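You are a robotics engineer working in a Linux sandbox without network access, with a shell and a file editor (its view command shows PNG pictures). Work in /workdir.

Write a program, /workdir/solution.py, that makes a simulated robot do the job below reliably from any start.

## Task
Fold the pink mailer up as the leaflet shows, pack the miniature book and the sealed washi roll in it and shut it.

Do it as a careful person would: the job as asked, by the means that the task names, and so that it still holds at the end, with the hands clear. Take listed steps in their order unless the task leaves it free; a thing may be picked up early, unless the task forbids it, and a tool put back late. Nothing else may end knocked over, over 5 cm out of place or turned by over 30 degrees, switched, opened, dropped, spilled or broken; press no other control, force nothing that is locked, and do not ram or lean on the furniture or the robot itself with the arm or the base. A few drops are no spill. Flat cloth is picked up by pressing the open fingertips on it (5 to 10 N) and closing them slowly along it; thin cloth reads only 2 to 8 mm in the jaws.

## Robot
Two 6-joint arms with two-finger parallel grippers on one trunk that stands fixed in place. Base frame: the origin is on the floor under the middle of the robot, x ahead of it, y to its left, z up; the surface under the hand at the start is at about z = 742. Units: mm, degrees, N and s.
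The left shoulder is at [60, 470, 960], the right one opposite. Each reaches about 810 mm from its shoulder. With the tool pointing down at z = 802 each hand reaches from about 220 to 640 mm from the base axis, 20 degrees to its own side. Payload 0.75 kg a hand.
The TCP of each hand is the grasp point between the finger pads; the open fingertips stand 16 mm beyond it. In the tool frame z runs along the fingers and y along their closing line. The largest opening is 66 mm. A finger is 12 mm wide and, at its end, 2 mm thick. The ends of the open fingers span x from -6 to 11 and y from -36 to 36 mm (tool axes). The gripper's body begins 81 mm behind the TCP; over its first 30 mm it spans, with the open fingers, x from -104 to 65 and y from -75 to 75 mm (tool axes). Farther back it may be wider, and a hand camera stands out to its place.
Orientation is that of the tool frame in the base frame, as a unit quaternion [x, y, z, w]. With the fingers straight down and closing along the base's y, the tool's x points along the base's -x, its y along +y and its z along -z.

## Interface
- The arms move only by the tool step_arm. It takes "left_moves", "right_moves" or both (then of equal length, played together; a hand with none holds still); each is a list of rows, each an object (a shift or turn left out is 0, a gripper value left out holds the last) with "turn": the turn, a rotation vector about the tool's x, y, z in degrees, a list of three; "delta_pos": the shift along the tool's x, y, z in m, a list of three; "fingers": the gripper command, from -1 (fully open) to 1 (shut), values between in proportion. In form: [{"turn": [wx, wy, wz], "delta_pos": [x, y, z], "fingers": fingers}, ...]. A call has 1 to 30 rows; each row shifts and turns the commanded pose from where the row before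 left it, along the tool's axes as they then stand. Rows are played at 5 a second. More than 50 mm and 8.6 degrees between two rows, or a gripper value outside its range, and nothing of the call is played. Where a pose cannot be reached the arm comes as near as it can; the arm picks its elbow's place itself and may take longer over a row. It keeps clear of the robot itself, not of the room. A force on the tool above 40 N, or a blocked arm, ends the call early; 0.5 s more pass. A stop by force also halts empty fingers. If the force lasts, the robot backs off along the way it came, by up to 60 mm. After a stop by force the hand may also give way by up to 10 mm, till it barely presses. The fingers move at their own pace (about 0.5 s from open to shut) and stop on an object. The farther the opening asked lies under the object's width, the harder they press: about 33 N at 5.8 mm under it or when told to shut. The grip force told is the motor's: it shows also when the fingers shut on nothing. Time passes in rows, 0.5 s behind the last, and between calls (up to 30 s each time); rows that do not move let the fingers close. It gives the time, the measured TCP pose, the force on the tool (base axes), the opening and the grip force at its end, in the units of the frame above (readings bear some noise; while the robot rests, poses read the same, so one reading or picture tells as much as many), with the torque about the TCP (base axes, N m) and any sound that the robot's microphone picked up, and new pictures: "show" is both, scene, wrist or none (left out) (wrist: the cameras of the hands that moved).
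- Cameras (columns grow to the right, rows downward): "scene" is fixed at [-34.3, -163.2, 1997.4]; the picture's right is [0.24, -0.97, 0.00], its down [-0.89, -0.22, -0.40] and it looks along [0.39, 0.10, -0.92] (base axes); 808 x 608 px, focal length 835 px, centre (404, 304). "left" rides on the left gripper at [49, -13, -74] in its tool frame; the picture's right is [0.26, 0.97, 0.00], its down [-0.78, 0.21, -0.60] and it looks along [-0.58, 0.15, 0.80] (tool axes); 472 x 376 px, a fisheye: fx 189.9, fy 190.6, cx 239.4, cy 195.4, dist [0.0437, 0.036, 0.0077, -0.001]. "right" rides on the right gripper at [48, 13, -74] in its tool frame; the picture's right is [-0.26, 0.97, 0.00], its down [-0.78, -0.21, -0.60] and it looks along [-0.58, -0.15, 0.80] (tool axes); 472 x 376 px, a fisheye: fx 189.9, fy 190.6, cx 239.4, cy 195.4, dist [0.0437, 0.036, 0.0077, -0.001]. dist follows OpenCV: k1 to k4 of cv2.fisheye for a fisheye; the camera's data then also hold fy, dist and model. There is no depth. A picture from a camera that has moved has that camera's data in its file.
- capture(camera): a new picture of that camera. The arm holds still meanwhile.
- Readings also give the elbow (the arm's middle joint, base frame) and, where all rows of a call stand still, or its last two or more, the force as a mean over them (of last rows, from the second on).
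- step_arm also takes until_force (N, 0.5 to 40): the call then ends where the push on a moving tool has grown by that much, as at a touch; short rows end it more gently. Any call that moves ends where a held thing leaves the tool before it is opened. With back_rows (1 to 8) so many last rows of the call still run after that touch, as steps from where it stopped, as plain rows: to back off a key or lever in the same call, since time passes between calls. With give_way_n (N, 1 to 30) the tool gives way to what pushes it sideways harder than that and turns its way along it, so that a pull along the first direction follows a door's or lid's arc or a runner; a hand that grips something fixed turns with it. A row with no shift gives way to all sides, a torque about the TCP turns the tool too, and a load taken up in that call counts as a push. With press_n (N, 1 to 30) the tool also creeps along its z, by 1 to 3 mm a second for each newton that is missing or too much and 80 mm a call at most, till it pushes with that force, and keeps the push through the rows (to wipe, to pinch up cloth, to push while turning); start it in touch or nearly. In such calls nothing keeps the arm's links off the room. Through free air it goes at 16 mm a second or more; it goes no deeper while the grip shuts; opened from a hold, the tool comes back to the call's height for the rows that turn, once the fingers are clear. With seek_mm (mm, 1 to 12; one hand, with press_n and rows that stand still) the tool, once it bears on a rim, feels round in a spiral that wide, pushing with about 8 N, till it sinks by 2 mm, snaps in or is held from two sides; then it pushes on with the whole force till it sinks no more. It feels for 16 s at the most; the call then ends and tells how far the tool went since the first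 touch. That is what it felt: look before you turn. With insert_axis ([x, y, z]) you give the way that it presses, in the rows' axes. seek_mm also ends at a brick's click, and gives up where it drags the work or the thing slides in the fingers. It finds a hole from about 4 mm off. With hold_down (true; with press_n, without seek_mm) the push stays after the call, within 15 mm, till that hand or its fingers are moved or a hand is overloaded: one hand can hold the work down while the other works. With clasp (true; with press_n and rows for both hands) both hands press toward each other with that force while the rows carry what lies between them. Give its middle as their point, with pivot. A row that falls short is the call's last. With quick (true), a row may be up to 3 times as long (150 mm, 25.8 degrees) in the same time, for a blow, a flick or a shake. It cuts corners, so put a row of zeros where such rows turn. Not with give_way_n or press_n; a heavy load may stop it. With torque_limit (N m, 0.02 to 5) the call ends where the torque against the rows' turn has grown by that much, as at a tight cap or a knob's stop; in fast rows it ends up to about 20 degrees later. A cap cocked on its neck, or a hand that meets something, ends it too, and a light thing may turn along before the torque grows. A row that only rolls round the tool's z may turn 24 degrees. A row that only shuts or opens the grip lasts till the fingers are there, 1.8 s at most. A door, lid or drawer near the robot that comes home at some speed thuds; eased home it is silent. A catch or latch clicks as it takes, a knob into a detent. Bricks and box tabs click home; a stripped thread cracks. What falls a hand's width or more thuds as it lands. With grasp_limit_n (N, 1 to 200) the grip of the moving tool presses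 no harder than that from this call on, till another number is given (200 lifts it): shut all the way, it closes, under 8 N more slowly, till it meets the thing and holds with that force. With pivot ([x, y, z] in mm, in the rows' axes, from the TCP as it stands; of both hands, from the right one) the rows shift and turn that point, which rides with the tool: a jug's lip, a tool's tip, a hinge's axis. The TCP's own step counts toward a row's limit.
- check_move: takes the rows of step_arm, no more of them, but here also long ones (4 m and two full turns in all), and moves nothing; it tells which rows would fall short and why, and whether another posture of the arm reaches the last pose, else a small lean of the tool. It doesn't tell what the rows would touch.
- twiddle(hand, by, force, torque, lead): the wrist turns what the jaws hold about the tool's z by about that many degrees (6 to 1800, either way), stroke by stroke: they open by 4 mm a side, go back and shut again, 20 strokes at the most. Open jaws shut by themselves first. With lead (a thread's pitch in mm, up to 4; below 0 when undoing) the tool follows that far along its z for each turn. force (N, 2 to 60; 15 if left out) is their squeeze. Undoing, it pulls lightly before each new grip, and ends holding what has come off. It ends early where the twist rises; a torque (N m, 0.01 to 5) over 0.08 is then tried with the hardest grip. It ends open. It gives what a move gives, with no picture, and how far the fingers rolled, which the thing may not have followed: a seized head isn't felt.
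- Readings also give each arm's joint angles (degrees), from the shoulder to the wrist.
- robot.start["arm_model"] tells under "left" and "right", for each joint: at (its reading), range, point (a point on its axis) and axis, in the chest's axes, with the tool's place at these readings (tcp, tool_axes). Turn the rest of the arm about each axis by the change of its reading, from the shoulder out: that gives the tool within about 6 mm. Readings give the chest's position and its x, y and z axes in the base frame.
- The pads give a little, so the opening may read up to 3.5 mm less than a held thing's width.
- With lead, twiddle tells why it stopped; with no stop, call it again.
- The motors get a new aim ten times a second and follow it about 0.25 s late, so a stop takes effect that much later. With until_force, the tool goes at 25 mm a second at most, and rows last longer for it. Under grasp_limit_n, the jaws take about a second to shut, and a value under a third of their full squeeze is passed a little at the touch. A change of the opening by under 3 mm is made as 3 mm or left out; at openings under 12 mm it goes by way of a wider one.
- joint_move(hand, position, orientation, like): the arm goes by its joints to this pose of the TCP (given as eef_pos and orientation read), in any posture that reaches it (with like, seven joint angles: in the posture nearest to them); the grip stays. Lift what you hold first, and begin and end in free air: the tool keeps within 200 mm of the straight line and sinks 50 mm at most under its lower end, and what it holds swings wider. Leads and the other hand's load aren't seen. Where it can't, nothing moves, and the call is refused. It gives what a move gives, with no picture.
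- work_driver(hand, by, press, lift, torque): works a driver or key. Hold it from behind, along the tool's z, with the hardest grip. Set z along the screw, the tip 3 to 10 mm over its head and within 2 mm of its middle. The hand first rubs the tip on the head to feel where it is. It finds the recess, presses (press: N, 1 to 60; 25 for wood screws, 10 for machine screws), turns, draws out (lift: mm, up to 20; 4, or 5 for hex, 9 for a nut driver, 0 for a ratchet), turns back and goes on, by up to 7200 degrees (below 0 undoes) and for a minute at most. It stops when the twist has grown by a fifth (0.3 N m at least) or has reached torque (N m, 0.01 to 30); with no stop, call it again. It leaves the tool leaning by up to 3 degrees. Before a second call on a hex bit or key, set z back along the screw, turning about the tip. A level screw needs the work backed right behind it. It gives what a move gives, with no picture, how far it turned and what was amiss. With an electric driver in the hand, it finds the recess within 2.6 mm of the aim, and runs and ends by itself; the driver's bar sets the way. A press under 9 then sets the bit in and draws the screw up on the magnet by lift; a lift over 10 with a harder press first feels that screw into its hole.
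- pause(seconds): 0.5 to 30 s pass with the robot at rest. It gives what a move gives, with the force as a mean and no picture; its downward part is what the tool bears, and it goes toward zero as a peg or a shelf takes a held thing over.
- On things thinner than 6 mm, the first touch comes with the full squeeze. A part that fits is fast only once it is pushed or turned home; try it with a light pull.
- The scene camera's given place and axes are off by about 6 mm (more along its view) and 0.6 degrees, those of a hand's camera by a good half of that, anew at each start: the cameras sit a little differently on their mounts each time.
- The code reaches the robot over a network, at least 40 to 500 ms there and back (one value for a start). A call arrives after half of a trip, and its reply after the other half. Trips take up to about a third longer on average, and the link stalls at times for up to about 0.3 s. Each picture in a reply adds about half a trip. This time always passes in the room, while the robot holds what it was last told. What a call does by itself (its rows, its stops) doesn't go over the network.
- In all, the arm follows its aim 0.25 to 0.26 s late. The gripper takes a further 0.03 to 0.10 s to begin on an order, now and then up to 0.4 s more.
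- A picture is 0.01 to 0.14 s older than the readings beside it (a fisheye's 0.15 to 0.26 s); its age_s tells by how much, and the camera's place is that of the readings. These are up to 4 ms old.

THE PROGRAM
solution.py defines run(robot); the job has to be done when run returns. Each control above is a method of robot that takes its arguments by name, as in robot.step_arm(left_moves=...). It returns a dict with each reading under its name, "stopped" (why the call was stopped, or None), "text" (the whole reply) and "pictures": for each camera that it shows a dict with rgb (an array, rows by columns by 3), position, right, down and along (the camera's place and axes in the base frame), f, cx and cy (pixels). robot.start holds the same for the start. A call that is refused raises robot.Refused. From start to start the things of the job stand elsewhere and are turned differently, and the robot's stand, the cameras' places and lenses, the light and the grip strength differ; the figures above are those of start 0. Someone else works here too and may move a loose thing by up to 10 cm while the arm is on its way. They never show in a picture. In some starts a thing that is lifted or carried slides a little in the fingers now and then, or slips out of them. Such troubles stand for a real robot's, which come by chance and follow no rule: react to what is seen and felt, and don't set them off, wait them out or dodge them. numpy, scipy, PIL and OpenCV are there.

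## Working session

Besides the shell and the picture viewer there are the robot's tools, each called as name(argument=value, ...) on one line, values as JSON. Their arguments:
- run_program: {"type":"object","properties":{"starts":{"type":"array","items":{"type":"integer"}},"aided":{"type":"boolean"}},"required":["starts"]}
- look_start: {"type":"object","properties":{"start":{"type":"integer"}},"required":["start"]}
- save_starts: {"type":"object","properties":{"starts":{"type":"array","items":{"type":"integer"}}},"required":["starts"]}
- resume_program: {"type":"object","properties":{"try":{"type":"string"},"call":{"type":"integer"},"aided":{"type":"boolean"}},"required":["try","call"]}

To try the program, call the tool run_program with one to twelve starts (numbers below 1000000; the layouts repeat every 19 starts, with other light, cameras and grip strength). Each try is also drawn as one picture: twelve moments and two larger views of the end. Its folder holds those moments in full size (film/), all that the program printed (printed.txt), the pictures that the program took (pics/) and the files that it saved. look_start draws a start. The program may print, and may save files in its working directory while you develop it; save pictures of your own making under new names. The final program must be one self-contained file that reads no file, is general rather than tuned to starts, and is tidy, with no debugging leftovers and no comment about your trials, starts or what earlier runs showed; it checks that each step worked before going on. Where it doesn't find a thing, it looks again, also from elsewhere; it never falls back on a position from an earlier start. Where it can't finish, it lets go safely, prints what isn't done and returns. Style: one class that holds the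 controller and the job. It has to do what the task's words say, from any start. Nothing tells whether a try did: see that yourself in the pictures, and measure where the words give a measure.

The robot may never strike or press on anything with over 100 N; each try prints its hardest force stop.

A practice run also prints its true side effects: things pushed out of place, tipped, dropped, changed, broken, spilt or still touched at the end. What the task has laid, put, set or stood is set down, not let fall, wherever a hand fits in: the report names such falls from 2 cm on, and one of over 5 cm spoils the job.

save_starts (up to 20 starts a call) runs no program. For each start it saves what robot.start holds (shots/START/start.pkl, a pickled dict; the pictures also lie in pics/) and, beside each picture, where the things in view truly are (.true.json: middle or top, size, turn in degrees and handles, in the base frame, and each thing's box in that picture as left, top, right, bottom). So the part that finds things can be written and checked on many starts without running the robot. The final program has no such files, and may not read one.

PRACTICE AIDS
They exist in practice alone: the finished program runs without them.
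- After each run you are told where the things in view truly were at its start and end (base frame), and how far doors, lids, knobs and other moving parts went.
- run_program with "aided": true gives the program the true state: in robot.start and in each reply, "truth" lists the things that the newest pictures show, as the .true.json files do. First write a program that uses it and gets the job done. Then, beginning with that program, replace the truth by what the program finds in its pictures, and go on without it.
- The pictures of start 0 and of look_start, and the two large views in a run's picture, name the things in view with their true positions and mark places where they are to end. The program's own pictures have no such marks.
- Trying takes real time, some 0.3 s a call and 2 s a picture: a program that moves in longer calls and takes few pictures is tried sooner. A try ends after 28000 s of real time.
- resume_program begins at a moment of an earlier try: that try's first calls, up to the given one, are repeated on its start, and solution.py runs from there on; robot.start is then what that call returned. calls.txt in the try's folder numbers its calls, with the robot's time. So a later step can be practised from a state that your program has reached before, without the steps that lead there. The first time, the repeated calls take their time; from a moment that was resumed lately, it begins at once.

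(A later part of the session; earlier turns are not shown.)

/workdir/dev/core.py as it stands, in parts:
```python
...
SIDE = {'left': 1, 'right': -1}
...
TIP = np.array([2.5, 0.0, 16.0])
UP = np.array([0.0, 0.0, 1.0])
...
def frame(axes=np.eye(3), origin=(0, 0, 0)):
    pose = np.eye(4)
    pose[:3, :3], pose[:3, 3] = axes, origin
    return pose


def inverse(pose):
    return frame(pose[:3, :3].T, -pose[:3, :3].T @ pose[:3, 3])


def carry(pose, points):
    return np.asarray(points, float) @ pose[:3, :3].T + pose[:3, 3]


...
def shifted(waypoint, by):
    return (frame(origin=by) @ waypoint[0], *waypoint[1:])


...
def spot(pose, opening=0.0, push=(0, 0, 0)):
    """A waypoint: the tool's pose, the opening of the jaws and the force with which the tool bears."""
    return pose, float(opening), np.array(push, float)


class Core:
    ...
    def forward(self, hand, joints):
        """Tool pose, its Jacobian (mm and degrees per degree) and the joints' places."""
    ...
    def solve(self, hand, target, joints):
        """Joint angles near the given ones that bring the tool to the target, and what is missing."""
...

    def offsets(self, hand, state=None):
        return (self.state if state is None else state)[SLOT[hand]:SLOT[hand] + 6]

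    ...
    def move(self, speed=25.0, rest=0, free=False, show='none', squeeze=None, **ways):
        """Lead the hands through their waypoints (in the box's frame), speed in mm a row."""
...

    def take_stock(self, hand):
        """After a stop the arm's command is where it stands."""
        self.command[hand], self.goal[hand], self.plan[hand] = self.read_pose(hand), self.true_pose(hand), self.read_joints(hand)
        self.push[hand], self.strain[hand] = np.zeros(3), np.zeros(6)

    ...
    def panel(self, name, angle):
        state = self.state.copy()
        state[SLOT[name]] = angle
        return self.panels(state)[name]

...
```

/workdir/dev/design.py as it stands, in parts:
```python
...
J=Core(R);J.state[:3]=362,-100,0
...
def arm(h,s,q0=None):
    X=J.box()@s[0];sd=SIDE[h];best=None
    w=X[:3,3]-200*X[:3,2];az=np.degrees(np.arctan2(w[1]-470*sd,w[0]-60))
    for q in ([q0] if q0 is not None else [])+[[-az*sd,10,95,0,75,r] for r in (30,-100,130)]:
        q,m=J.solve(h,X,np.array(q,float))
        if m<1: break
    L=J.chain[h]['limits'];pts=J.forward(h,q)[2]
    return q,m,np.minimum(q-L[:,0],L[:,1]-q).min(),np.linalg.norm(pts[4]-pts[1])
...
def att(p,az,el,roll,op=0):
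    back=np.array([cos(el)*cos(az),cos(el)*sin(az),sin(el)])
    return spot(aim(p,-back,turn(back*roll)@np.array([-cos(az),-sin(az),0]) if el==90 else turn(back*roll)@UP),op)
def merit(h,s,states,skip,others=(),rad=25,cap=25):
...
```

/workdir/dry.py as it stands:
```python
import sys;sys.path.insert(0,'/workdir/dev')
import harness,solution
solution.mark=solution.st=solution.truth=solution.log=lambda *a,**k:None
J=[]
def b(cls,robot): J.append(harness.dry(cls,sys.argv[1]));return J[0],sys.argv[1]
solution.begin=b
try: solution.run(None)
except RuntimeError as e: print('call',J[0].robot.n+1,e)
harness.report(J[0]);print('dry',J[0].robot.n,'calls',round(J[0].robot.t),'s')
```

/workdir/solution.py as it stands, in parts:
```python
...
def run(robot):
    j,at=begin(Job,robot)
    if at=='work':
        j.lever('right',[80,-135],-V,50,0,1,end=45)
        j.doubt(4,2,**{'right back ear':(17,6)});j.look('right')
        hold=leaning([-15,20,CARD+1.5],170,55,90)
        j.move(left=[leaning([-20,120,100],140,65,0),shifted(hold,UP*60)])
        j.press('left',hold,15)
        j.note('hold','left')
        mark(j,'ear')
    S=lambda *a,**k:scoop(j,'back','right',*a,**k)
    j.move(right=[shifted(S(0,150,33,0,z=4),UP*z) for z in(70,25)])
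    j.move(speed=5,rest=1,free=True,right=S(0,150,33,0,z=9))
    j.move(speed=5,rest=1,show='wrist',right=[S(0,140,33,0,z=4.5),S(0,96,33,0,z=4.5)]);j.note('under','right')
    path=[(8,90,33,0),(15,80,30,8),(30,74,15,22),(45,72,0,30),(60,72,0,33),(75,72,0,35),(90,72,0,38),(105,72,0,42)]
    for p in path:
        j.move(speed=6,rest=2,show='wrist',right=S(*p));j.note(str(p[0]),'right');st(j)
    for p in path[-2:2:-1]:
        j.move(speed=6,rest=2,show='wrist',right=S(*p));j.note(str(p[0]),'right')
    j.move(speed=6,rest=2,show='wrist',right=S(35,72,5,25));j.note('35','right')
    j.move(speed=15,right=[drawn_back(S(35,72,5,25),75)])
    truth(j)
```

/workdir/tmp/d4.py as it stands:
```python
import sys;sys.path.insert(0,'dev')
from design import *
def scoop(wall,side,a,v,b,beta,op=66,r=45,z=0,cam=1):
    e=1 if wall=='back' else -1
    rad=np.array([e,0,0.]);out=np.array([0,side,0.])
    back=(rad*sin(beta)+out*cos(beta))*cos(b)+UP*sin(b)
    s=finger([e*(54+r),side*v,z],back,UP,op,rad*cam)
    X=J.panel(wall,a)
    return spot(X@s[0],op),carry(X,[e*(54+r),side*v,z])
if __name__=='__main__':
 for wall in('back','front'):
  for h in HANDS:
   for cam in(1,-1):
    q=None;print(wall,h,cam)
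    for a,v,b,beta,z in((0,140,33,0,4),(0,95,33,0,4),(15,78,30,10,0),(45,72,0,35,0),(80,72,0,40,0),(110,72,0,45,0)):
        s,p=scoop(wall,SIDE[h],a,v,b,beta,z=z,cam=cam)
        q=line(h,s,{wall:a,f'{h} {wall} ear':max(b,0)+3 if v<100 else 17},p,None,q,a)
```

resume_program(try="runs/028_start10", call=41, aided=true)

```text
start 10: the program crashed; ended at 111 s after 7 calls; force stops 0; side effects: mailer back is still touched; picture: runs/030_start10/film.png
truly, at the start (base frame, mm): pink mailer middle [316.0, 61.0, 743.0], turned -92.0 degrees; miniature book middle [476.0, -193.0, 751.0], turned 166.0 degrees; pink mailer inside top [320.0, 61.0, 745.0], turned -92.0 degrees; sealed washi roll middle [553.0, 236.0, 750.0], turned -68.0 degrees; pink mailer left inner wall middle [322.0, 244.0, 743.0], turned to 0.0 degrees (shut 90.0, open 0.0); pink mailer left wall top middle [321.0, 212.0, 743.0], turned to 0.0 degrees (shut 90.0, open 0.0); pink mailer left back ear middle [402.0, 167.0, 743.0], turned to 0.0 degrees (shut 90.0, open 0.0); pink mailer left outer wall middle [320.0, 179.0, 743.0], turned to -0.0 degrees (shut 90.0, open 0.0); folded blue t-shirt middle [369.0, 420.0, 773.0], turned -89.0 degrees; pink mailer left lid wing middle [485.0, 154.0, 743.0], turned to 0.0 degrees (shut 90.0, open 0.0); pink mailer left front ear middle [238.0, 172.0, 743.0], turned to -0.0 degrees (shut 90.0, open 0.0); folded blue t-shirt middle [379.0, 424.0, 752.0], turned -91.0 degrees; pink mailer right wall top middle [311.0, -90.0, 743.0], turned to 0.0 degrees (shut 90.0, open 0.0); pink mailer right inner wall middle [310.0, -122.0, 743.0], turned to 0.0 degrees (shut 90.0, open 0.0); pink mailer right outer wall middle [312.0,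 -57.0, 743.0], turned to -0.0 degrees (shut 90.0, open 0.0); pink mailer right back ear middle [395.0, -50.0, 743.0], turned to 0.0 degrees (shut 90.0, open 0.0)
truly, at the end (base frame, mm): pink mailer middle [369.0, -83.0, 744.0], turned -89.0 degrees; miniature book middle [274.0, -433.0, 749.0], turned -180.0 degrees; pink mailer inside top [373.0, -83.0, 745.0], turned -89.0 degrees; sealed washi roll middle [553.0, 236.0, 750.0], turned -68.0 degrees; pink mailer right back ear middle [453.0, -189.0, 752.0], turned to 19.7 degrees (shut 90.0, open 0.0); pink mailer right lid wing middle [537.0, -179.0, 744.0], turned to 0.2 degrees (shut 90.0, open 0.0); pink mailer right outer wall middle [371.0, -201.0, 744.0], turned to 0.0 degrees (shut 90.0, open 0.0); pink mailer back wall middle [453.0, -82.0, 744.0], turned to 0.0 degrees (shut 90.0, open 0.0); pink mailer right wall top middle [371.0, -234.0, 744.0], turned to 0.0 degrees (shut 90.0, open 0.0); pink mailer right inner wall middle [372.0, -266.0, 744.0], turned to -0.0 degrees (shut 90.0, open 0.0); pink mailer lid middle [535.0, -81.0, 744.0], turned to 0.0 degrees (shut 90.0, open 0.0); pink mailer left inner wall middle [367.0, 100.0, 744.0], turned to 0.0 degrees (shut 90.0, open 0.0); pink mailer left wall top middle [367.0, 68.0, 744.0], turned to 0.0 degrees (shut 90.0, open 0.0); pink mailer right front ear middle [289.0, -193.0, 744.0], turned to 0.0 degrees (shut 90.0, open 0.0); pink mailer tuck flap middle [613.0, -80.0, 744.0], turned to 0.0 degrees (shut 90.0, open 0.0); pink mailer left outer wall middle [368.0, 35.0, 744.0], turned to -0.0 degrees (shut 90.0, open 0.0)
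truly, parts that move: pink mailer left inner wall turns from 90 (shut) to 0 (open) degrees: 0 at the start, 0 to 0 on the way, 0 at the end; pink mailer left wall top turns from 90 (shut) to 0 (open) degrees: 0 at the start, 0 to 0 on the way, 0 at the end; pink mailer left back ear turns from 90 (shut) to 0 (open) degrees: 0 at the start, 0 to 0 on the way, 0 at the end; pink mailer left outer wall turns from 90 (shut) to 0 (open) degrees: -0 at the start, -0 to -0 on the way, -0 at the end; pink mailer left lid wing turns from 90 (shut) to 0 (open) degrees: 0 at the start, 0 to 0 on the way, 0 at the end; pink mailer left front ear turns from 90 (shut) to 0 (open) degrees: -0 at the start, -0 to -0 on the way, -0 at the end; pink mailer right wall top turns from 90 (shut) to 0 (open) degrees: 0 at the start, 0 to 0 on the way, 0 at the end; pink mailer right inner wall turns from 90 (shut) to 0 (open) degrees: 0 at the start, 0 to 0 on the way, -0 at the end
RESUME work 0.4
  (45) pressed [  82. -134.    2.] [ 82.7 -77.1   3.7] op 56.9 F [ 4  2 18] 
  (46) shut [  81.7 -133.8    2.2] [ 82.4 -77.3   3.8] op 56.5 F [ 3  0 17] 
  (47) tilted [  82.9 -117.3   38. ] [ 83.2 -84.3   5.2] op 46.6 F [-6 -9 17] Rbackear=47[([368, -86, 744], 1, 0)]
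Traceback (most recent call last):
  File "solution.py", line 12, in run
    j.lever('right',[80,-135],-V,50,0,1,end=45)
    ~~~~~~~^^^^^^^^^^^^^^^^^^^^^^^^^^^^^^^^^^^^
  File "/workdir/dev/job.py", line 61, in lever
    self.move(show='wrist', rest=1, **{hand: [spot(pose(end, OPEN, UP * 3), OPEN), spot(pose(end, OPEN) @ frame(origin=[0, 0, -35]), OPEN), spot(pose(0, OPEN, UP * 80), OPEN)]})
    ~~~~~~~~~^^^^^^^^^^^^^^^^^^^^^^^^^^^^^^^^^^^^^^^^^^^^^^^^^^^^^^^^^^^^^^^^^^^^^^^^^^^^^^^^^^^^^^^^^^^^^^^^^^^^^^^^^^^^^^^^^^^^^^^^^^^^^^^^^^^^^^^^^^^^^^^^^^^^^^^^^^^^^^^^^^^^
  File "/workdir/dev/core.py", line 291, in move
    rows[hand].append(self.row(hand, nudge(tip, span * share) @ frame(origin=-TIP), opening + wider * share, push + harder * share))
                      ~~~~~~~~^^^^^^^^^^^^^^^^^^^^^^^^^^^^^^^^^^^^^^^^^^^^^^^^^^^^^^^^^^^^^^^^^^^^^^^^^^^^^^^^^^^^^^^^^^^^^^^^^^^^^
  File "/workdir/dev/core.py", line 257, in row
    raise RuntimeError(f'OUT OF REACH {hand} {goal[:3, 3].round()} {miss:.1f} {joints.round()}')
RuntimeError: OUT OF REACH right [ 448. -154.  806.] 15.6 [ 50.  70.  28. -30. 114.  45.]
```

```bash
cd /workdir; sed -i 's/spot(pose(end, OPEN) @ frame(origin=\[0, 0, -35\]), OPEN), spot(pose(0, OPEN, UP \* 80), OPEN)/spot(pose(end - 10, OPEN, UP * 28), OPEN), spot(pose(0, OPEN, UP * 80 + out * 20), OPEN)/' dev/job.py; sed -i 's/-V,50,0,1,end=45)/-V,50,0,1,end=36,force=18,squeeze=7)/' solution.py; python3 dry.py work
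```

```text
  (45) pressed [  80.  -133.     1.3] [ 80.  -75.    3.1] op 58.0 F [0 0 2] 
  (46) shut [  80.  -133.     1.3] [ 80.  -75.    3.1] op 58 F [0 0 0] 
  (47) tilted [  80.  -121.4   37.7] [ 80.  -74.5   3.6] op 58 F [0 0 0] 
  (49) off [  80.  -161.    83.1] [ 80.  -95.   83.1] op 66.0 F [0 0 0] 
   look None [365.4 -91.8   0.1] {'right back ear': 17}
call 50 OUT OF REACH left [343.  59. 861.] 9.1 [ 57.  22. 103.  -8.  29. 175.]
call hands lowL lowR xmin reachL reachR j5L j5R j6L j6R
50 [195 149 169 324 195 141  28  60   6 142]
dry 49 calls 20 s
```

```bash
cd /workdir; sed -i 's/leaning(\[-20,120,100\],140,65,0)/leaning([-20,120,100],150,65,130)/' solution.py; python3 dry.py work
```

```text
  (45) pressed [  80.  -133.     1.3] [ 80.  -75.    3.1] op 58.0 F [0 0 2] 
  (46) shut [  80.  -133.     1.3] [ 80.  -75.    3.1] op 58 F [0 0 0] 
  (47) tilted [  80.  -121.4   37.7] [ 80.  -74.5   3.6] op 58 F [0 0 0] 
  (49) off [  80.  -161.    83.1] [ 80.  -95.   83.1] op 66.0 F [0 0 0] 
   look None [365.4 -91.8   0.1] {'right back ear': 17}
  (53) hold [-38.4  24.1 -12.5] [ 8.4 15.9 20.7] op 58 F [0 0 0] 
  (57) under [ 99.  -60.1  59.9] [ 99.  -96.    4.5] op 66.0 F [0 0 0] 
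  (58) 8 [ 91.  -54.1  61.1] [ 98.7 -90.    6.3] op 66.0 F [0 0 0] 
  (59) 15 [ 78.6 -47.3  65.7] [ 97.8 -80.   11.7] op 66.0 F [0 0 0] 
  (60) 30 [ 56.2 -58.2  74.7] [ 93.6 -74.   22.7] op 66.0 F [0 0 0] 
  (61) 45 [ 40.1 -72.   78.9] [ 86.7 -72.   32.2] op 66.0 F [0 0 0] 
  (62) 60 [ 20.5 -72.   72.6] [ 77.6 -72.   39.6] op 66.0 F [0 0 0] 
  (63) 75 [  3.2 -72.   61.5] [ 66.9 -72.   44.4] op 66.0 F [0 0 0] 
  (64) 90 [-10.7 -72.   46.3] [ 55.3 -72.   46.3] op 66.0 F [0 0 0] 
  (65) 105 [-20.1 -72.   28. ] [ 43.6 -72.   45.1] op 66.0 F [0 0 0] 
  (66) 90 [-10.7 -72.   46.3] [ 55.3 -72.   46.3] op 66.0 F [0 0 0] 
  (67) 75 [  3.2 -72.   61.5] [ 66.9 -72.   44.4] op 66.0 F [0 0 0] 
  (68) 60 [ 20.5 -72.   72.6] [ 77.6 -72.   39.6] op 66.0 F [0 0 0] 
  (69) 45 [ 40.1 -72.   78.9] [ 86.7 -72.   32.2] op 66.0 F [0 0 0] 
  (70) 35 [ 51.9 -66.8  78.5] [ 91.6 -72.   26. ] op 66.0 F [0 0 0] 
call hands lowL lowR xmin reachL reachR j5L j5R j6L j6R
59 [ 81  32  12 215  59 195  51  52 171  58]
60 [ 84  32   7 215  59 168  51  56 171  65]
61 [ 81  32   7 215  59 142  51  70 171  79]
62 [ 72  32   8 215  59 148  51  69 171  88]
69 [ 73  32   7 215  59 142  51  70 171  86]
70 [ 82  32   0 215  59 143  51  78 171  80]
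71 [ 95  32   5 215  59 140  51  79 171  78]
dry 71 calls 69 s
```

```bash
cd /workdir; sed -i 's/path=\[.*/path=[(8,90,33,0),(15,80,31,10),(30,74,19,27),(45,72,4,35),(60,72,0,36),(75,72,0,36),(90,72,0,38),(105,72,0,42)]/; s/S(35,72,5,25)/S(42,72,6,35)/g' solution.py; python3 dry.py work | tail -5
```

```text
  (68) 60 [ 20.5 -72.   72.6] [ 77.6 -72.   39.6] op 66.0 F [0 0 0] 
  (69) 45 [ 38.3 -68.2  76.9] [ 86.7 -72.   32.2] op 66.0 F [0 0 0] 
  (70) 35 [ 41.4 -66.3  76.6] [ 88.3 -72.   30.4] op 66.0 F [0 0 0] 
call hands lowL lowR xmin reachL reachR j5L j5R j6L j6R
dry 71 calls 68 s
```

resume_program(try="runs/028_start10", call=41, aided=true)

```text
start 10: the program crashed; ended at 126 s after 14 calls; force stops 0; side effects: mailer is still touched; picture: runs/031_start10/film.png
truly, at the start (base frame, mm): pink mailer middle [316.0, 61.0, 743.0], turned -92.0 degrees; miniature book middle [476.0, -193.0, 751.0], turned 166.0 degrees; pink mailer inside top [320.0, 61.0, 745.0], turned -92.0 degrees; sealed washi roll middle [553.0, 236.0, 750.0], turned -68.0 degrees; pink mailer left inner wall middle [322.0, 244.0, 743.0], turned to 0.0 degrees (shut 90.0, open 0.0); pink mailer left wall top middle [321.0, 212.0, 743.0], turned to 0.0 degrees (shut 90.0, open 0.0); pink mailer left back ear middle [402.0, 167.0, 743.0], turned to 0.0 degrees (shut 90.0, open 0.0); pink mailer left outer wall middle [320.0, 179.0, 743.0], turned to -0.0 degrees (shut 90.0, open 0.0); folded blue t-shirt middle [369.0, 420.0, 773.0], turned -89.0 degrees; pink mailer left lid wing middle [485.0, 154.0, 743.0], turned to 0.0 degrees (shut 90.0, open 0.0); pink mailer left front ear middle [238.0, 172.0, 743.0], turned to -0.0 degrees (shut 90.0, open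 0.0); folded blue t-shirt middle [379.0, 424.0, 752.0], turned -91.0 degrees; pink mailer right wall top middle [311.0, -90.0, 743.0], turned to 0.0 degrees (shut 90.0, open 0.0); pink mailer right inner wall middle [310.0, -122.0, 743.0], turned to 0.0 degrees (shut 90.0, open 0.0); pink mailer right outer wall middle [312.0, -57.0, 743.0], turned to -0.0 degrees (shut 90.0, open 0.0); pink mailer right back ear middle [395.0, -50.0, 743.0], turned to 0.0 degrees (shut 90.0, open 0.0)
truly, at the end (base frame, mm): pink mailer middle [368.0, -86.0, 743.0], turned -89.0 degrees; miniature book middle [274.0, -433.0, 749.0], turned -180.0 degrees; pink mailer inside top [372.0, -86.0, 745.0], turned -89.0 degrees; sealed washi roll middle [553.0, 236.0, 750.0], turned -68.0 degrees; pink mailer front wall middle [285.0, -87.0, 744.0], turned to 0.1 degrees (shut 90.0, open 0.0); pink mailer right back ear middle [451.0, -192.0, 750.0], turned to 17.0 degrees (shut 90.0, open 0.0); pink mailer left outer wall middle [367.0, 32.0, 743.0], turned to 0.0 degrees (shut 90.0, open 0.0); pink mailer left front ear middle [285.0, 22.0, 744.0], turned to 0.0 degrees (shut 90.0, open 0.0); pink mailer back wall middle [452.0, -85.0, 743.0], turned to -0.0 degrees (shut 90.0, open 0.0); pink mailer right lid wing middle [535.0, -182.0, 744.0], turned to 0.2 degrees (shut 90.0, open 0.0); pink mailer right outer wall middle [369.0, -204.0, 744.0], turned to 0.0 degrees (shut 90.0, open 0.0); pink mailer right wall top middle [370.0, -237.0, 744.0], turned to 0.0 degrees (shut 90.0, open 0.0); pink mailer left wall top middle [366.0, 65.0, 743.0], turned to 0.0 degrees (shut 90.0, open 0.0); pink mailer right front ear middle [287.0, -195.0, 744.0], turned to 0.0 degrees (shut 90.0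, open 0.0); pink mailer left back ear middle [449.0, 24.0, 744.0], turned to 0.1 degrees (shut 90.0, open 0.0); pink mailer right inner wall middle [370.0, -269.0, 744.0], turned to -0.0 degrees (shut 90.0, open 0.0)
truly, parts that move: pink mailer left inner wall turns from 90 (shut) to 0 (open) degrees: 0 at the start, 0 to 0 on the way, -0 at the end; pink mailer left wall top turns from 90 (shut) to 0 (open) degrees: 0 at the start, 0 to 0 on the way, 0 at the end; pink mailer left back ear turns from 90 (shut) to 0 (open) degrees: 0 at the start, 0 to 0.1 on the way, 0.1 at the end; pink mailer left outer wall turns from 90 (shut) to 0 (open) degrees: -0 at the start, -0 to -0 on the way, 0 at the end; pink mailer left lid wing turns from 90 (shut) to 0 (open) degrees: 0 at the start, 0 to 0 on the way, 0 at the end; pink mailer left front ear turns from 90 (shut) to 0 (open) degrees: -0 at the start, -0 to -0 on the way, 0 at the end; pink mailer right wall top turns from 90 (shut) to 0 (open) degrees: 0 at the start, 0 to 0 on the way, 0 at the end; pink mailer right inner wall turns from 90 (shut) to 0 (open) degrees: 0 at the start, 0 to 0 on the way, -0 at the end
RESUME work 0.4
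  (45) pressed [  81.9 -134.4    1.8] [ 82.7 -77.1   3.7] op 57.3 F [ 3  2 19] 
  (46) shut [  81.7 -133.8    1.8] [ 82.5 -77.4   3.8] op 56.5 F [ 5  2 21] 
  (47) tilted [  82.4 -121.    34.5] [ 83.  -78.7   4.4] op 51.9 F [ 0 -2 20] Rbackear=42[([368, -86, 744], 1, 0)]
  (49) off [  83.  -159.9   83.8] [ 83.3 -94.4  83.8] op 65.5 F [ 6  5 -2] Rbackear=17[([368, -86, 744], 1, 0)]
   look (90, 0.18) [365.5 -90.1  -0.1] {'right back ear': 17}
  (54) hold [-16.7  19.3   2.5] op 0.0 F [ 2 -4 17] 
MARK ear call 55
Traceback (most recent call last):
  File "solution.py", line 20, in run
    j.move(right=[shifted(S(0,150,33,0,z=4),UP*z) for z in(70,25)])
    ~~~~~~^^^^^^^^^^^^^^^^^^^^^^^^^^^^^^^^^^^^^^^^^^^^^^^^^^^^^^^^^
  File "/workdir/dev/core.py", line 291, in move
    rows[hand].append(self.row(hand, nudge(tip, span * share) @ frame(origin=-TIP), opening + wider * share, push + harder * share))
                      ~~~~~~~~^^^^^^^^^^^^^^^^^^^^^^^^^^^^^^^^^^^^^^^^^^^^^^^^^^^^^^^^^^^^^^^^^^^^^^^^^^^^^^^^^^^^^^^^^^^^^^^^^^^^^
  File "/workdir/dev/core.py", line 257, in row
    raise RuntimeError(f'OUT OF REACH {hand} {goal[:3, 3].round()} {miss:.1f} {joints.round()}')
RuntimeError: OUT OF REACH right [ 449. -228.  849.] 2.2 [  24.   17.  126.  106.   19. -175.]
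```

```bash
cd /workdir; python3 - <<'E'
s=open('dev/core.py').read()
s=s.replace('''    def offsets(self, hand, state=None):''','''    def posture(self, hand, target):
        """The joint angles for a pose with the wrist bent its usual way, or None."""
        wrist = carry(target, [0, 0, -200])
        swivel = np.degrees(np.arctan2(470 - SIDE[hand] * wrist[1], wrist[0] - 60))
        for twist in (0, 90, -90):
            for roll in (0, 120, -120):
                joints, miss = self.solve(hand, target, np.array([swivel, 25, 100, twist, 60, roll], float))
                if miss < 0.5 and joints[4] > 0:
                    return joints

    def offsets(self, hand, state=None):''')
s=s.replace('''    def take_stock(self, hand):''','''    def swing(self, hand, waypoint, steps=12):
        """Waypoints that take the fingertips straight to a waypoint, with the hand turning as its joints allow."""
        box = self.box()
        end = self.posture(hand, box @ waypoint[0])
        if end is None:
            raise RuntimeError(f'NO POSTURE {hand} {waypoint[0][:3, 3].round()}')
        start, first, last = self.plan[hand] + self.offsets(hand), carry(self.goal[hand], TIP), carry(box @ waypoint[0], TIP)
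        steps = int(np.ceil(np.abs(end - start).max() / 22 + 0.1))
        way = []
        for share in np.arange(1, steps + 1) / steps:
            axes = self.forward(hand, start + (end - start) * share)[0][:3, :3]
            way.append(spot(inverse(box) @ frame(axes, first + (last - first) * share - axes @ TIP), waypoint[1]))
        return way

    def travel(self, hand, waypoint):
        self.move(speed=40, **{hand: self.swing(hand, waypoint)})

    def take_stock(self, hand):''').replace(", waypoint, steps=12):",", waypoint):")
open('dev/core.py','w').write(s)
s=open('solution.py').read()
s=s.replace("j.move(right=[shifted(S(0,150,33,0,z=4),UP*z) for z in(70,25)])","j.travel('right',shifted(S(0,150,33,0,z=4),UP*70));j.move(right=shifted(S(0,150,33,0,z=4),UP*25))")
open('solution.py','w').write(s)
E
python3 dry.py ear | tail -5
```

```text
  (71) 60 [ 20.5 -72.   72.6] [ 77.6 -72.   39.6] op 66.0 F [0 0 0] 
  (72) 45 [ 38.3 -68.2  76.9] [ 86.7 -72.   32.2] op 66.0 F [0 0 0] 
  (73) 35 [ 41.4 -66.3  76.6] [ 88.3 -72.   30.4] op 66.0 F [0 0 0] 
call hands lowL lowR xmin reachL reachR j5L j5R j6L j6R
dry 74 calls 40 s
```

resume_program(try="runs/031_start10", call=55, aided=true)

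```text
start 10: the program ran to its end; ended at 171 s after 20 calls; force stops 0; side effects: mailer is still touched; picture: runs/032_start10/film.png
truly, at the start (base frame, mm): pink mailer middle [316.0, 61.0, 743.0], turned -92.0 degrees; miniature book middle [476.0, -193.0, 751.0], turned 166.0 degrees; pink mailer inside top [320.0, 61.0, 745.0], turned -92.0 degrees; sealed washi roll middle [553.0, 236.0, 750.0], turned -68.0 degrees; pink mailer left inner wall middle [322.0, 244.0, 743.0], turned to 0.0 degrees (shut 90.0, open 0.0); pink mailer left wall top middle [321.0, 212.0, 743.0], turned to 0.0 degrees (shut 90.0, open 0.0); pink mailer left back ear middle [402.0, 167.0, 743.0], turned to 0.0 degrees (shut 90.0, open 0.0); pink mailer left outer wall middle [320.0, 179.0, 743.0], turned to -0.0 degrees (shut 90.0, open 0.0); folded blue t-shirt middle [369.0, 420.0, 773.0], turned -89.0 degrees; pink mailer left lid wing middle [485.0, 154.0, 743.0], turned to 0.0 degrees (shut 90.0, open 0.0); pink mailer left front ear middle [238.0, 172.0, 743.0], turned to -0.0 degrees (shut 90.0, open 0.0); folded blue t-shirt middle [379.0, 424.0, 752.0], turned -91.0 degrees; pink mailer right wall top middle [311.0, -90.0, 743.0], turned to 0.0 degrees (shut 90.0, open 0.0); pink mailer right inner wall middle [310.0, -122.0, 743.0], turned to 0.0 degrees (shut 90.0, open 0.0); pink mailer right outer wall middle [312.0, -57.0, 743.0], turned to -0.0 degrees (shut 90.0, open 0.0); pink mailer right back ear middle [395.0, -50.0, 743.0], turned to 0.0 degrees (shut 90.0, open 0.0)
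truly, at the end (base frame, mm): pink mailer middle [370.0, -84.0, 743.0], turned -88.0 degrees; miniature book middle [274.0, -433.0, 749.0], turned -180.0 degrees; pink mailer inside top [374.0, -84.0, 745.0], turned -88.0 degrees; sealed washi roll middle [553.0, 236.0, 750.0], turned -68.0 degrees; pink mailer front wall middle [286.0, -87.0, 744.0], turned to 0.1 degrees (shut 90.0, open 0.0); pink mailer right lid wing middle [518.0, -176.0, 809.0], turned to -1.4 degrees (shut 90.0, open 0.0); pink mailer right back ear middle [446.0, -188.0, 766.0], turned to 18.8 degrees (shut 90.0, open 0.0); pink mailer left outer wall middle [365.0, 34.0, 744.0], turned to 0.0 degrees (shut 90.0, open 0.0); pink mailer left front ear middle [283.0, 21.0, 744.0], turned to 0.0 degrees (shut 90.0, open 0.0); pink mailer back wall middle [447.0, -81.0, 761.0], turned to 36.6 degrees (shut 90.0, open 0.0); pink mailer right wall top middle [376.0, -235.0, 744.0], turned to 0.0 degrees (shut 90.0, open 0.0); pink mailer right outer wall middle [374.0, -202.0, 744.0], turned to 0.0 degrees (shut 90.0, open 0.0); pink mailer right inner wall middle [377.0, -267.0, 744.0], turned to -0.0 degrees (shut 90.0, open 0.0); pink mailer left wall top middle [363.0, 67.0, 744.0], turned to -0.0 degrees (shut 90.0, open 0.0); pink mailer left back ear middle [442.0, 28.0, 760.0], turned to 0.1 degrees (shut 90.0, open 0.0); pink mailer right front ear middle [292.0, -196.0, 744.0], turned to 0.0 degrees (shut 90.0, open 0.0)
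truly, parts that move: pink mailer left inner wall turns from 90 (shut) to 0 (open) degrees: 0 at the start, 0 to 0 on the way, -0 at the end; pink mailer left wall top turns from 90 (shut) to 0 (open) degrees: 0 at the start, 0 to 0 on the way, -0 at the end; pink mailer left back ear turns from 90 (shut) to 0 (open) degrees: 0 at the start, 0 to 0.1 on the way, 0.1 at the end; pink mailer left outer wall turns from 90 (shut) to 0 (open) degrees: -0 at the start, -0 to -0 on the way, 0 at the end; pink mailer left lid wing turns from 90 (shut) to 0 (open) degrees: 0 at the start, 0 to 0 on the way, 0 at the end; pink mailer left front ear turns from 90 (shut) to 0 (open) degrees: -0 at the start, -0 to -0 on the way, 0 at the end; pink mailer right wall top turns from 90 (shut) to 0 (open) degrees: 0 at the start, 0 to 0 on the way, 0 at the end; pink mailer right inner wall turns from 90 (shut) to 0 (open) degrees: 0 at the start, 0 to 0 on the way, -0 at the end
RESUME ear 0.3
  (60) under [100.  -61.5  58.5] [100.1 -97.2   3.6] op 65.5 F [-4 -3  2] Rbackear=23[([368, -86, 743], 1, 0)]
  (61) 8 [ 94.5 -58.2  58.7] [102.1 -94.5   4.2] op 65.9 F [ 6  0 -4] Rbackear=27[([368, -86, 743], 1, 0)]
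  (61)  l [-16.8  19.5   2.5] F[ 0.7 -0.9 18.9] r [ 98.3 -76.3  31.4] F[ 6.2 -0.1 -4.5] 
  (62) 15 [ 82.6 -54.3  61.2] [102.  -88.5   8.3] op 65.9 F [-4 -4  2] Rbackear=31 back=7[([368, -85, 743], 1, 0)]
  (62)  l [-16.6  19.8   2.5] F[ 0.2  0.  19.3] r [ 92.3 -71.4  34.7] F[-4.  -4.3  1.7] 
  (63) 30 [ 63.5 -67.   66.9] [102.  -88.1  17.8] op 65.9 F [ 1 -4 -3] Rbackear=26 back=18[([369, -85, 744], 1, 0)]
  (63)  l [-16.1  20.    2.4] F[ 0.2  1.  19.7] r [ 82.7 -77.6  42.4] F[ 0.5 -3.6 -2.9] 
  (64) 45 [ 50.7 -81.3  72.1] [ 98.9 -87.9  27.6] op 65.9 F [-2 -5 -2] Rbackear=23 back=31[([369, -85, 743], 2, 0)]
  (64)  l [-16.   20.3   2.4] F[-0.1  0.3 19.8] r [ 74.8 -84.6  49.9] F[-1.6 -4.8 -1.5] 
  (65) 60 [ 34.5 -84.6  69.6] [ 91.5 -87.5  36.8] op 65.9 F [10 -2 -7] Rbackear=23 back=44[([369, -85, 743], 2, 0)]
  (65)  l [-16.   20.4   2.4] F[ 0.5  1.1 20.2] r [ 63.  -86.1  53.2] F[ 9.6 -2.1 -6.8] 
  (66) 75 [ 18.  -83.5  61.3] [ 81.5 -87.   44. ] op 65.9 F [ 9 -3 -5] Rbackear=22 back=59[([369, -84, 743], 2, 0)]
  (66)  l [-16.   20.3   2.4] F[-0.1  0.5 18.8] r [ 49.8 -85.2  52.7] F[ 9.2 -2.8 -4.8] 
  (67) 90 [  7.  -84.7  47.2] [ 72.7 -89.1  46.4] op 65.9 F [ 8 -4 -4] Rbackear=22 Rlidwing=6 back=70[([369, -84, 743], 2, 0)]
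  (67)  l [-16.   20.3   2.4] F[ 0.1 -0.4 19.8] r [ 39.8 -86.9  46.8] F[ 8.  -3.9 -4.4] 
  (68) 105 [  0.2 -86.8  29.3] [ 63.9 -92.4  45.3] op 65.9 F [ 8 -6 -3] Rbackear=27 Rlidwing=14 back=79[([369, -84, 743], 2, 0)]
  (68)  l [-16.   20.5   2.4] F[ 0.6 -2.4 18.9] r [ 32.1 -89.6  37.3] F[ 7.8 -6.3 -3.4] 
  (69) 90 [  0.6 -83.2  43.7] [ 66.4 -86.9  42.9] op 65.9 F [-2 -7  0] Rbackear=20 back=76[([369, -84, 743], 2, 0)]
  (70) 75 [ 11.6 -79.9  57.6] [ 75.1 -82.5  40.2] op 65.9 F [-4 -5  2] Rbackear=19 Rlidwing=-3 back=65[([369, -84, 743], 2, 0)]
  (71) 60 [ 26.4 -79.3  68.8] [ 83.1 -81.   35.4] op 65.9 F [-4 -3 -1] Rbackear=19 Rlidwing=-6 back=53[([369, -84, 743], 2, 0)]
  (72) 45 [ 42.9 -73.5  74.2] [ 90.8 -78.5  29.5] op 65.7 F [-5 -5  2] Rbackear=19 Rlidwing=-4 back=41[([370, -84, 743], 2, 0)]
  (73) 35 [ 46.2 -71.3  73.5] [ 92.6 -78.2  27.8] op 65.5 F [-3 -4  1] Rbackear=19 Rlidwing=-2 back=38[([370, -84, 743], 2, 0)]
[75]  [370.0, -84.0, 743.0] -88.0 0 back=37 Rbackear=19 Rlidwing=-1
```

```bash
cd /workdir
cat > tmp/d6.py <<'E'
import sys;sys.path[:0]=['dev','tmp']
from d4 import *
J.state[:3]=365.5,-90,0
path=[(8,90,33,0),(15,80,31,10),(30,74,19,27),(45,72,4,35),(60,72,0,36),(75,72,0,36),(90,72,0,38),(105,72,0,42),(90,72,0,38),(75,72,0,36),(60,72,0,36),(45,72,4,35)]
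M=[[102.1,-94.5,4.2,0],[102,-88.5,8.3,7],[102,-88.1,17.8,18],[98.9,-87.9,27.6,31],[91.5,-87.5,36.8,44],[81.5,-87,44,59],[72.7,-89.1,46.4,70],[63.9,-92.4,45.3,79],[66.4,-86.9,42.9,76],[75.1,-82.5,40.2,65],[83.1,-81,35.4,53],[90.8,-78.5,29.5,41]]
for p,m in zip(path,M):
    s,t=scoop('back',-1,*p);q=arm('right',s)[0];X,Jc,_=J.forward('right',q)
    W=carry(J.box(),t);Jt=Jc[:3]+np.cross(np.radians(Jc[3:].T),W-X[:3,3]).T
    C=Jt@np.diag(1/STIFFNESS)@np.degrees(Jt).T/1000
    F=np.linalg.solve(C,t-m[:3]);a=m[3];n=np.array([-sin(a),0,cos(a)]);r=np.hypot(m[0]-54,m[2])
    print(p[0],a,F,'Fn',round(F@n,1),'M',round(F@n*r/1000,3),np.linalg.eigvalsh(C))
E
python3 tmp/d6.py
```

```text
8 0 [-2.78 -0.36  3.31] Fn 3.3 M 0.16 [0.27 1.96 3.85]
15 7 [-1.04  2.35  2.36] Fn 2.5 M 0.12 [0.3  1.97 3.91]
30 18 [-2.25  3.78  3.55] Fn 4.1 M 0.208 [0.36 1.95 3.86]
45 31 [-4.46  3.26  4.42] Fn 6.1 M 0.321 [0.41 1.92 3.75]
60 44 [-4.96  3.18  3.5 ] Fn 6.0 M 0.313 [0.38 1.87 3.69]
75 59 [-3.84  4.37  0.85] Fn 3.7 M 0.193 [0.32 1.8  3.66]
90 70 [-4.45  5.27  0.38] Fn 4.3 M 0.216 [0.26 1.77 3.59]
105 79 [-4.91  6.9  -0.44] Fn 4.7 M 0.22 [0.22 1.83 3.47]
90 76 [-2.15  5.38  2.04] Fn 2.6 M 0.115 [0.26 1.77 3.59]
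75 65 [-3.83  1.52  4.85] Fn 5.5 M 0.251 [0.32 1.8  3.66]
60 53 [-2.1   2.02  3.61] Fn 3.8 M 0.176 [0.38 1.87 3.69]
45 41 [-1.46  1.47  2.21] Fn 2.6 M 0.124 [0.41 1.92 3.75]
```

View /workdir/runs/032_start10/film.png

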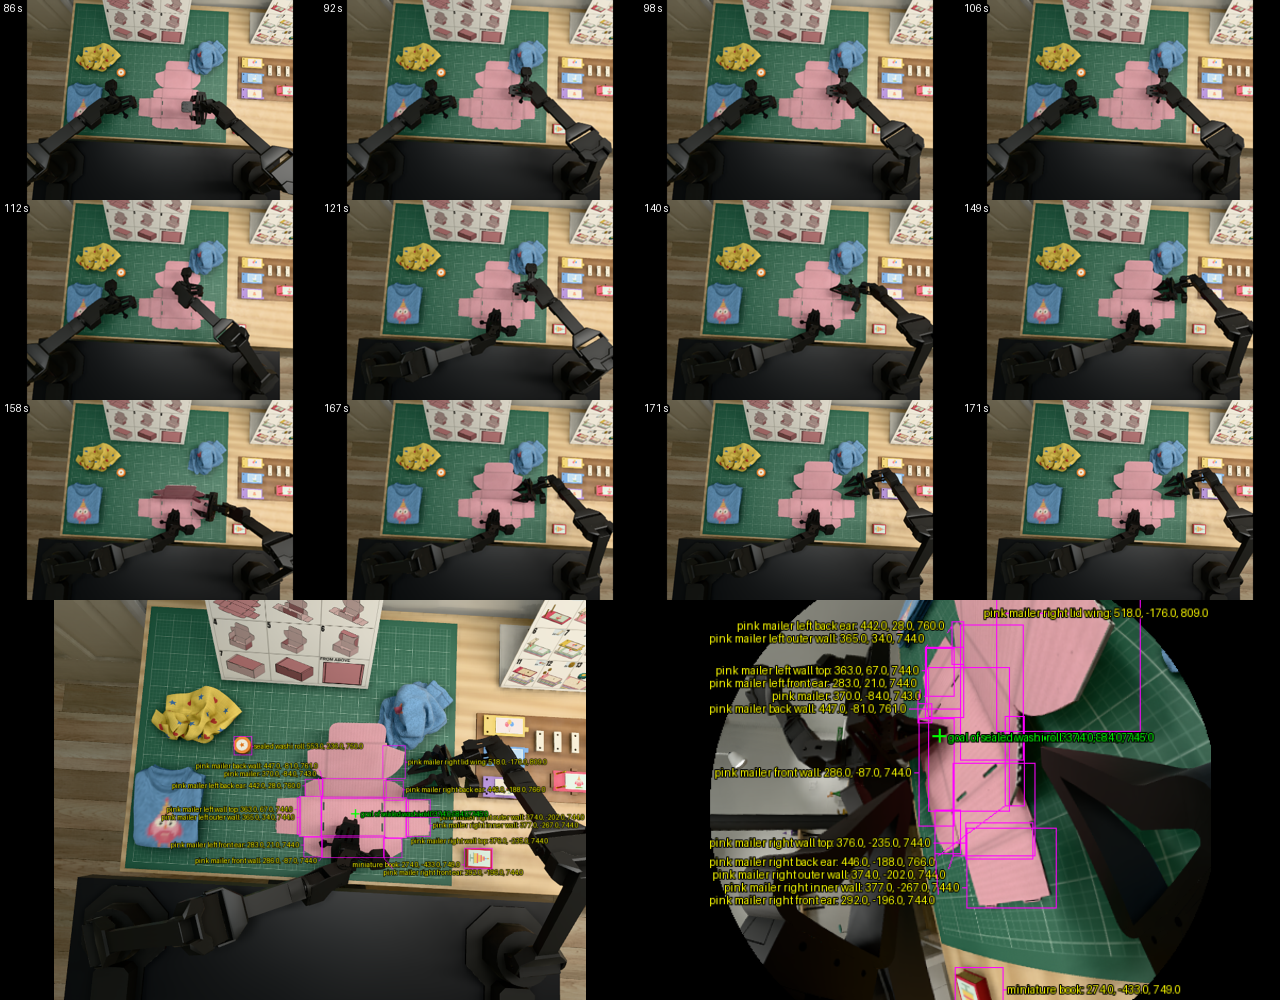

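```bash
cd /workdir; cat > tmp/d7.py <<'E'
import sys;sys.path[:0]=['dev','tmp']
from d4 import *
from multiprocessing import Pool
def f(a):
    wall,a,v=a;e=1 if wall=='back' else -1
    p=carry(J.panel(wall,a),[e*106,v,-1.5]);out=[]
    st={wall:a,'right '+wall+' ear':19}
    if wall=='front': st.update({'back':91,'right back ear':19})
    for az in range(-180,1,15):
      for el in range(25,90,10):
        for r in range(0,360,30):
            out.append((round(merit('right',att(p,az,el,r),[st],p,rad=25)),az,el,r))
    return f'{wall} {a} {v} '+str(sorted(out,reverse=True)[:7])
def g(a):
    p,st=a;out=[]
    for az in range(70,181,15):
      for el in range(25,80,8):
        for r in range(0,360,30):
            out.append((round(merit('left',att(p,az,el,r),st,p,rad=40)),az,el,r))
    return f'{p} {st[-1]} '+str(sorted(out,reverse=True)[:6])
with Pool() as P:
    print(*P.map(f,[(w,a,-65) for w in('back','front') for a in(50,70,90,115,140,172)]),sep='\n')
    print(*P.map(g,[(p,[{'back':b} for b in range(a,60,-20)]) for a in(135,148) for p in((-30,75,3),(-30,55,3),(-38,40,3))]+[(p,[{'back':91,'front':b} for b in(0,90,130,172)]) for p in((28,60,3),(25,20,3),(15,40,3))]),sep='\n')
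E
nproc; time OMP_NUM_THREADS=1 python3 tmp/d7.py
```

```text
2
back 50 -65 [(15, -180, 45, 330), (15, -180, 45, 270), (15, -180, 45, 180), (15, -180, 45, 90), (15, -180, 45, 30), (15, -180, 45, 0), (15, -180, 35, 270)]
back 70 -65 [(15, -180, 25, 270), (15, -180, 25, 180), (15, -180, 25, 90), (13, -180, 35, 0), (12, -165, 25, 270), (12, -165, 25, 90), (12, -180, 35, 270)]
back 90 -65 [(9, -180, 25, 270), (9, -180, 25, 180), (9, -180, 25, 90), (6, -15, 45, 30), (6, -30, 35, 330), (6, -30, 35, 240), (6, -30, 35, 210)]
back 115 -65 [(15, -15, 45, 300), (15, -15, 45, 120), (15, -15, 45, 30), (14, 0, 55, 0), (14, -15, 45, 330), (14, -15, 45, 240), (14, -15, 45, 150)]
back 140 -65 [(21, 0, 55, 0), (20, 0, 55, 330), (20, 0, 55, 300), (20, 0, 55, 270), (20, 0, 55, 240), (20, 0, 55, 180), (20, 0, 55, 150)]
back 172 -65 [(21, 0, 85, 330), (21, 0, 85, 300), (21, 0, 85, 270), (21, 0, 85, 240), (21, 0, 85, 180), (21, 0, 85, 150), (21, 0, 85, 120)]
front 50 -65 [(16, -180, 85, 270), (16, -180, 85, 90), (16, -180, 85, 0), (15, 0, 85, 270), (15, 0, 85, 180), (15, 0, 85, 90), (15, 0, 75, 270)]
front 70 -65 [(16, 0, 85, 270), (16, 0, 85, 180), (16, 0, 85, 90), (16, 0, 75, 270), (16, 0, 75, 180), (16, 0, 75, 90), (16, -150, 85, 240)]
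front 90 -65 [(16, -165, 65, 180), (16, -180, 65, 180), (15, 0, 85, 270), (15, 0, 85, 180), (15, 0, 85, 90), (15, 0, 75, 180), (15, -30, 85, 300)]
front 115 -65 [(20, -180, 45, 180), (19, -180, 55, 180), (18, -165, 65, 270), (18, -165, 55, 180), (18, -165, 45, 180), (18, -180, 55, 210), (18, -180, 55, 150)]
front 140 -65 [(22, -180, 55, 270), (22, -180, 55, 180), (22, -180, 55, 90), (21, -180, 55, 240), (21, -180, 55, 210), (21, -180, 55, 150), (21, -180, 45, 180)]
front 172 -65 [(19, -180, 75, 0), (17, -180, 65, 270), (16, -165, 65, 300), (16, -165, 65, 30), (16, -180, 65, 300), (16, -180, 65, 60), (15, -150, 75, 330)]
(-30, 75, 3) {'back': 75} [(0, 145, 57, 300), (0, 130, 41, 210), (0, 130, 41, 180), (-1, 175, 73, 330), (-1, 175, 73, 300), (-1, 175, 73, 270)]
(-30, 55, 3) {'back': 75} [(-1, 175, 73, 330), (-1, 175, 73, 300), (-1, 175, 73, 270), (-1, 175, 73, 240), (-1, 175, 73, 210), (-1, 175, 73, 180)]
(-38, 40, 3) {'back': 75} [(-1, 175, 73, 300), (-1, 175, 73, 270), (-1, 175, 73, 240), (-1, 175, 73, 210), (-1, 175, 73, 180), (-1, 175, 73, 150)]
(-30, 75, 3) {'back': 68} [(-1, 175, 73, 330), (-1, 175, 73, 300), (-1, 175, 73, 270), (-1, 175, 73, 240), (-1, 175, 73, 210), (-1, 175, 73, 180)]
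(-30, 55, 3) {'back': 68} [(-1, 175, 73, 330), (-1, 175, 73, 300), (-1, 175, 73, 270), (-1, 175, 73, 240), (-1, 175, 73, 210), (-1, 175, 73, 180)]
(-38, 40, 3) {'back': 68} [(-1, 175, 73, 300), (-1, 175, 73, 270), (-1, 175, 73, 240), (-1, 175, 73, 210), (-1, 175, 73, 180), (-1, 175, 73, 150)]
(28, 60, 3) {'back': 91, 'front': 172} [(-1, 175, 73, 330), (-1, 175, 73, 300), (-1, 175, 73, 270), (-1, 175, 73, 240), (-1, 175, 73, 210), (-1, 175, 73, 180)]
(25, 20, 3) {'back': 91, 'front': 172} [(-1, 175, 73, 330), (-1, 175, 73, 300), (-1, 175, 73, 270), (-1, 175, 73, 240), (-1, 175, 73, 210), (-1, 175, 73, 180)]
(15, 40, 3) {'back': 91, 'front': 172} [(-1, 175, 73, 330), (-1, 175, 73, 300), (-1, 175, 73, 270), (-1, 175, 73, 240), (-1, 175, 73, 210), (-1, 175, 73, 180)]
real	0m41.416s
user	1m16.376s
sys	0m0.251s
```

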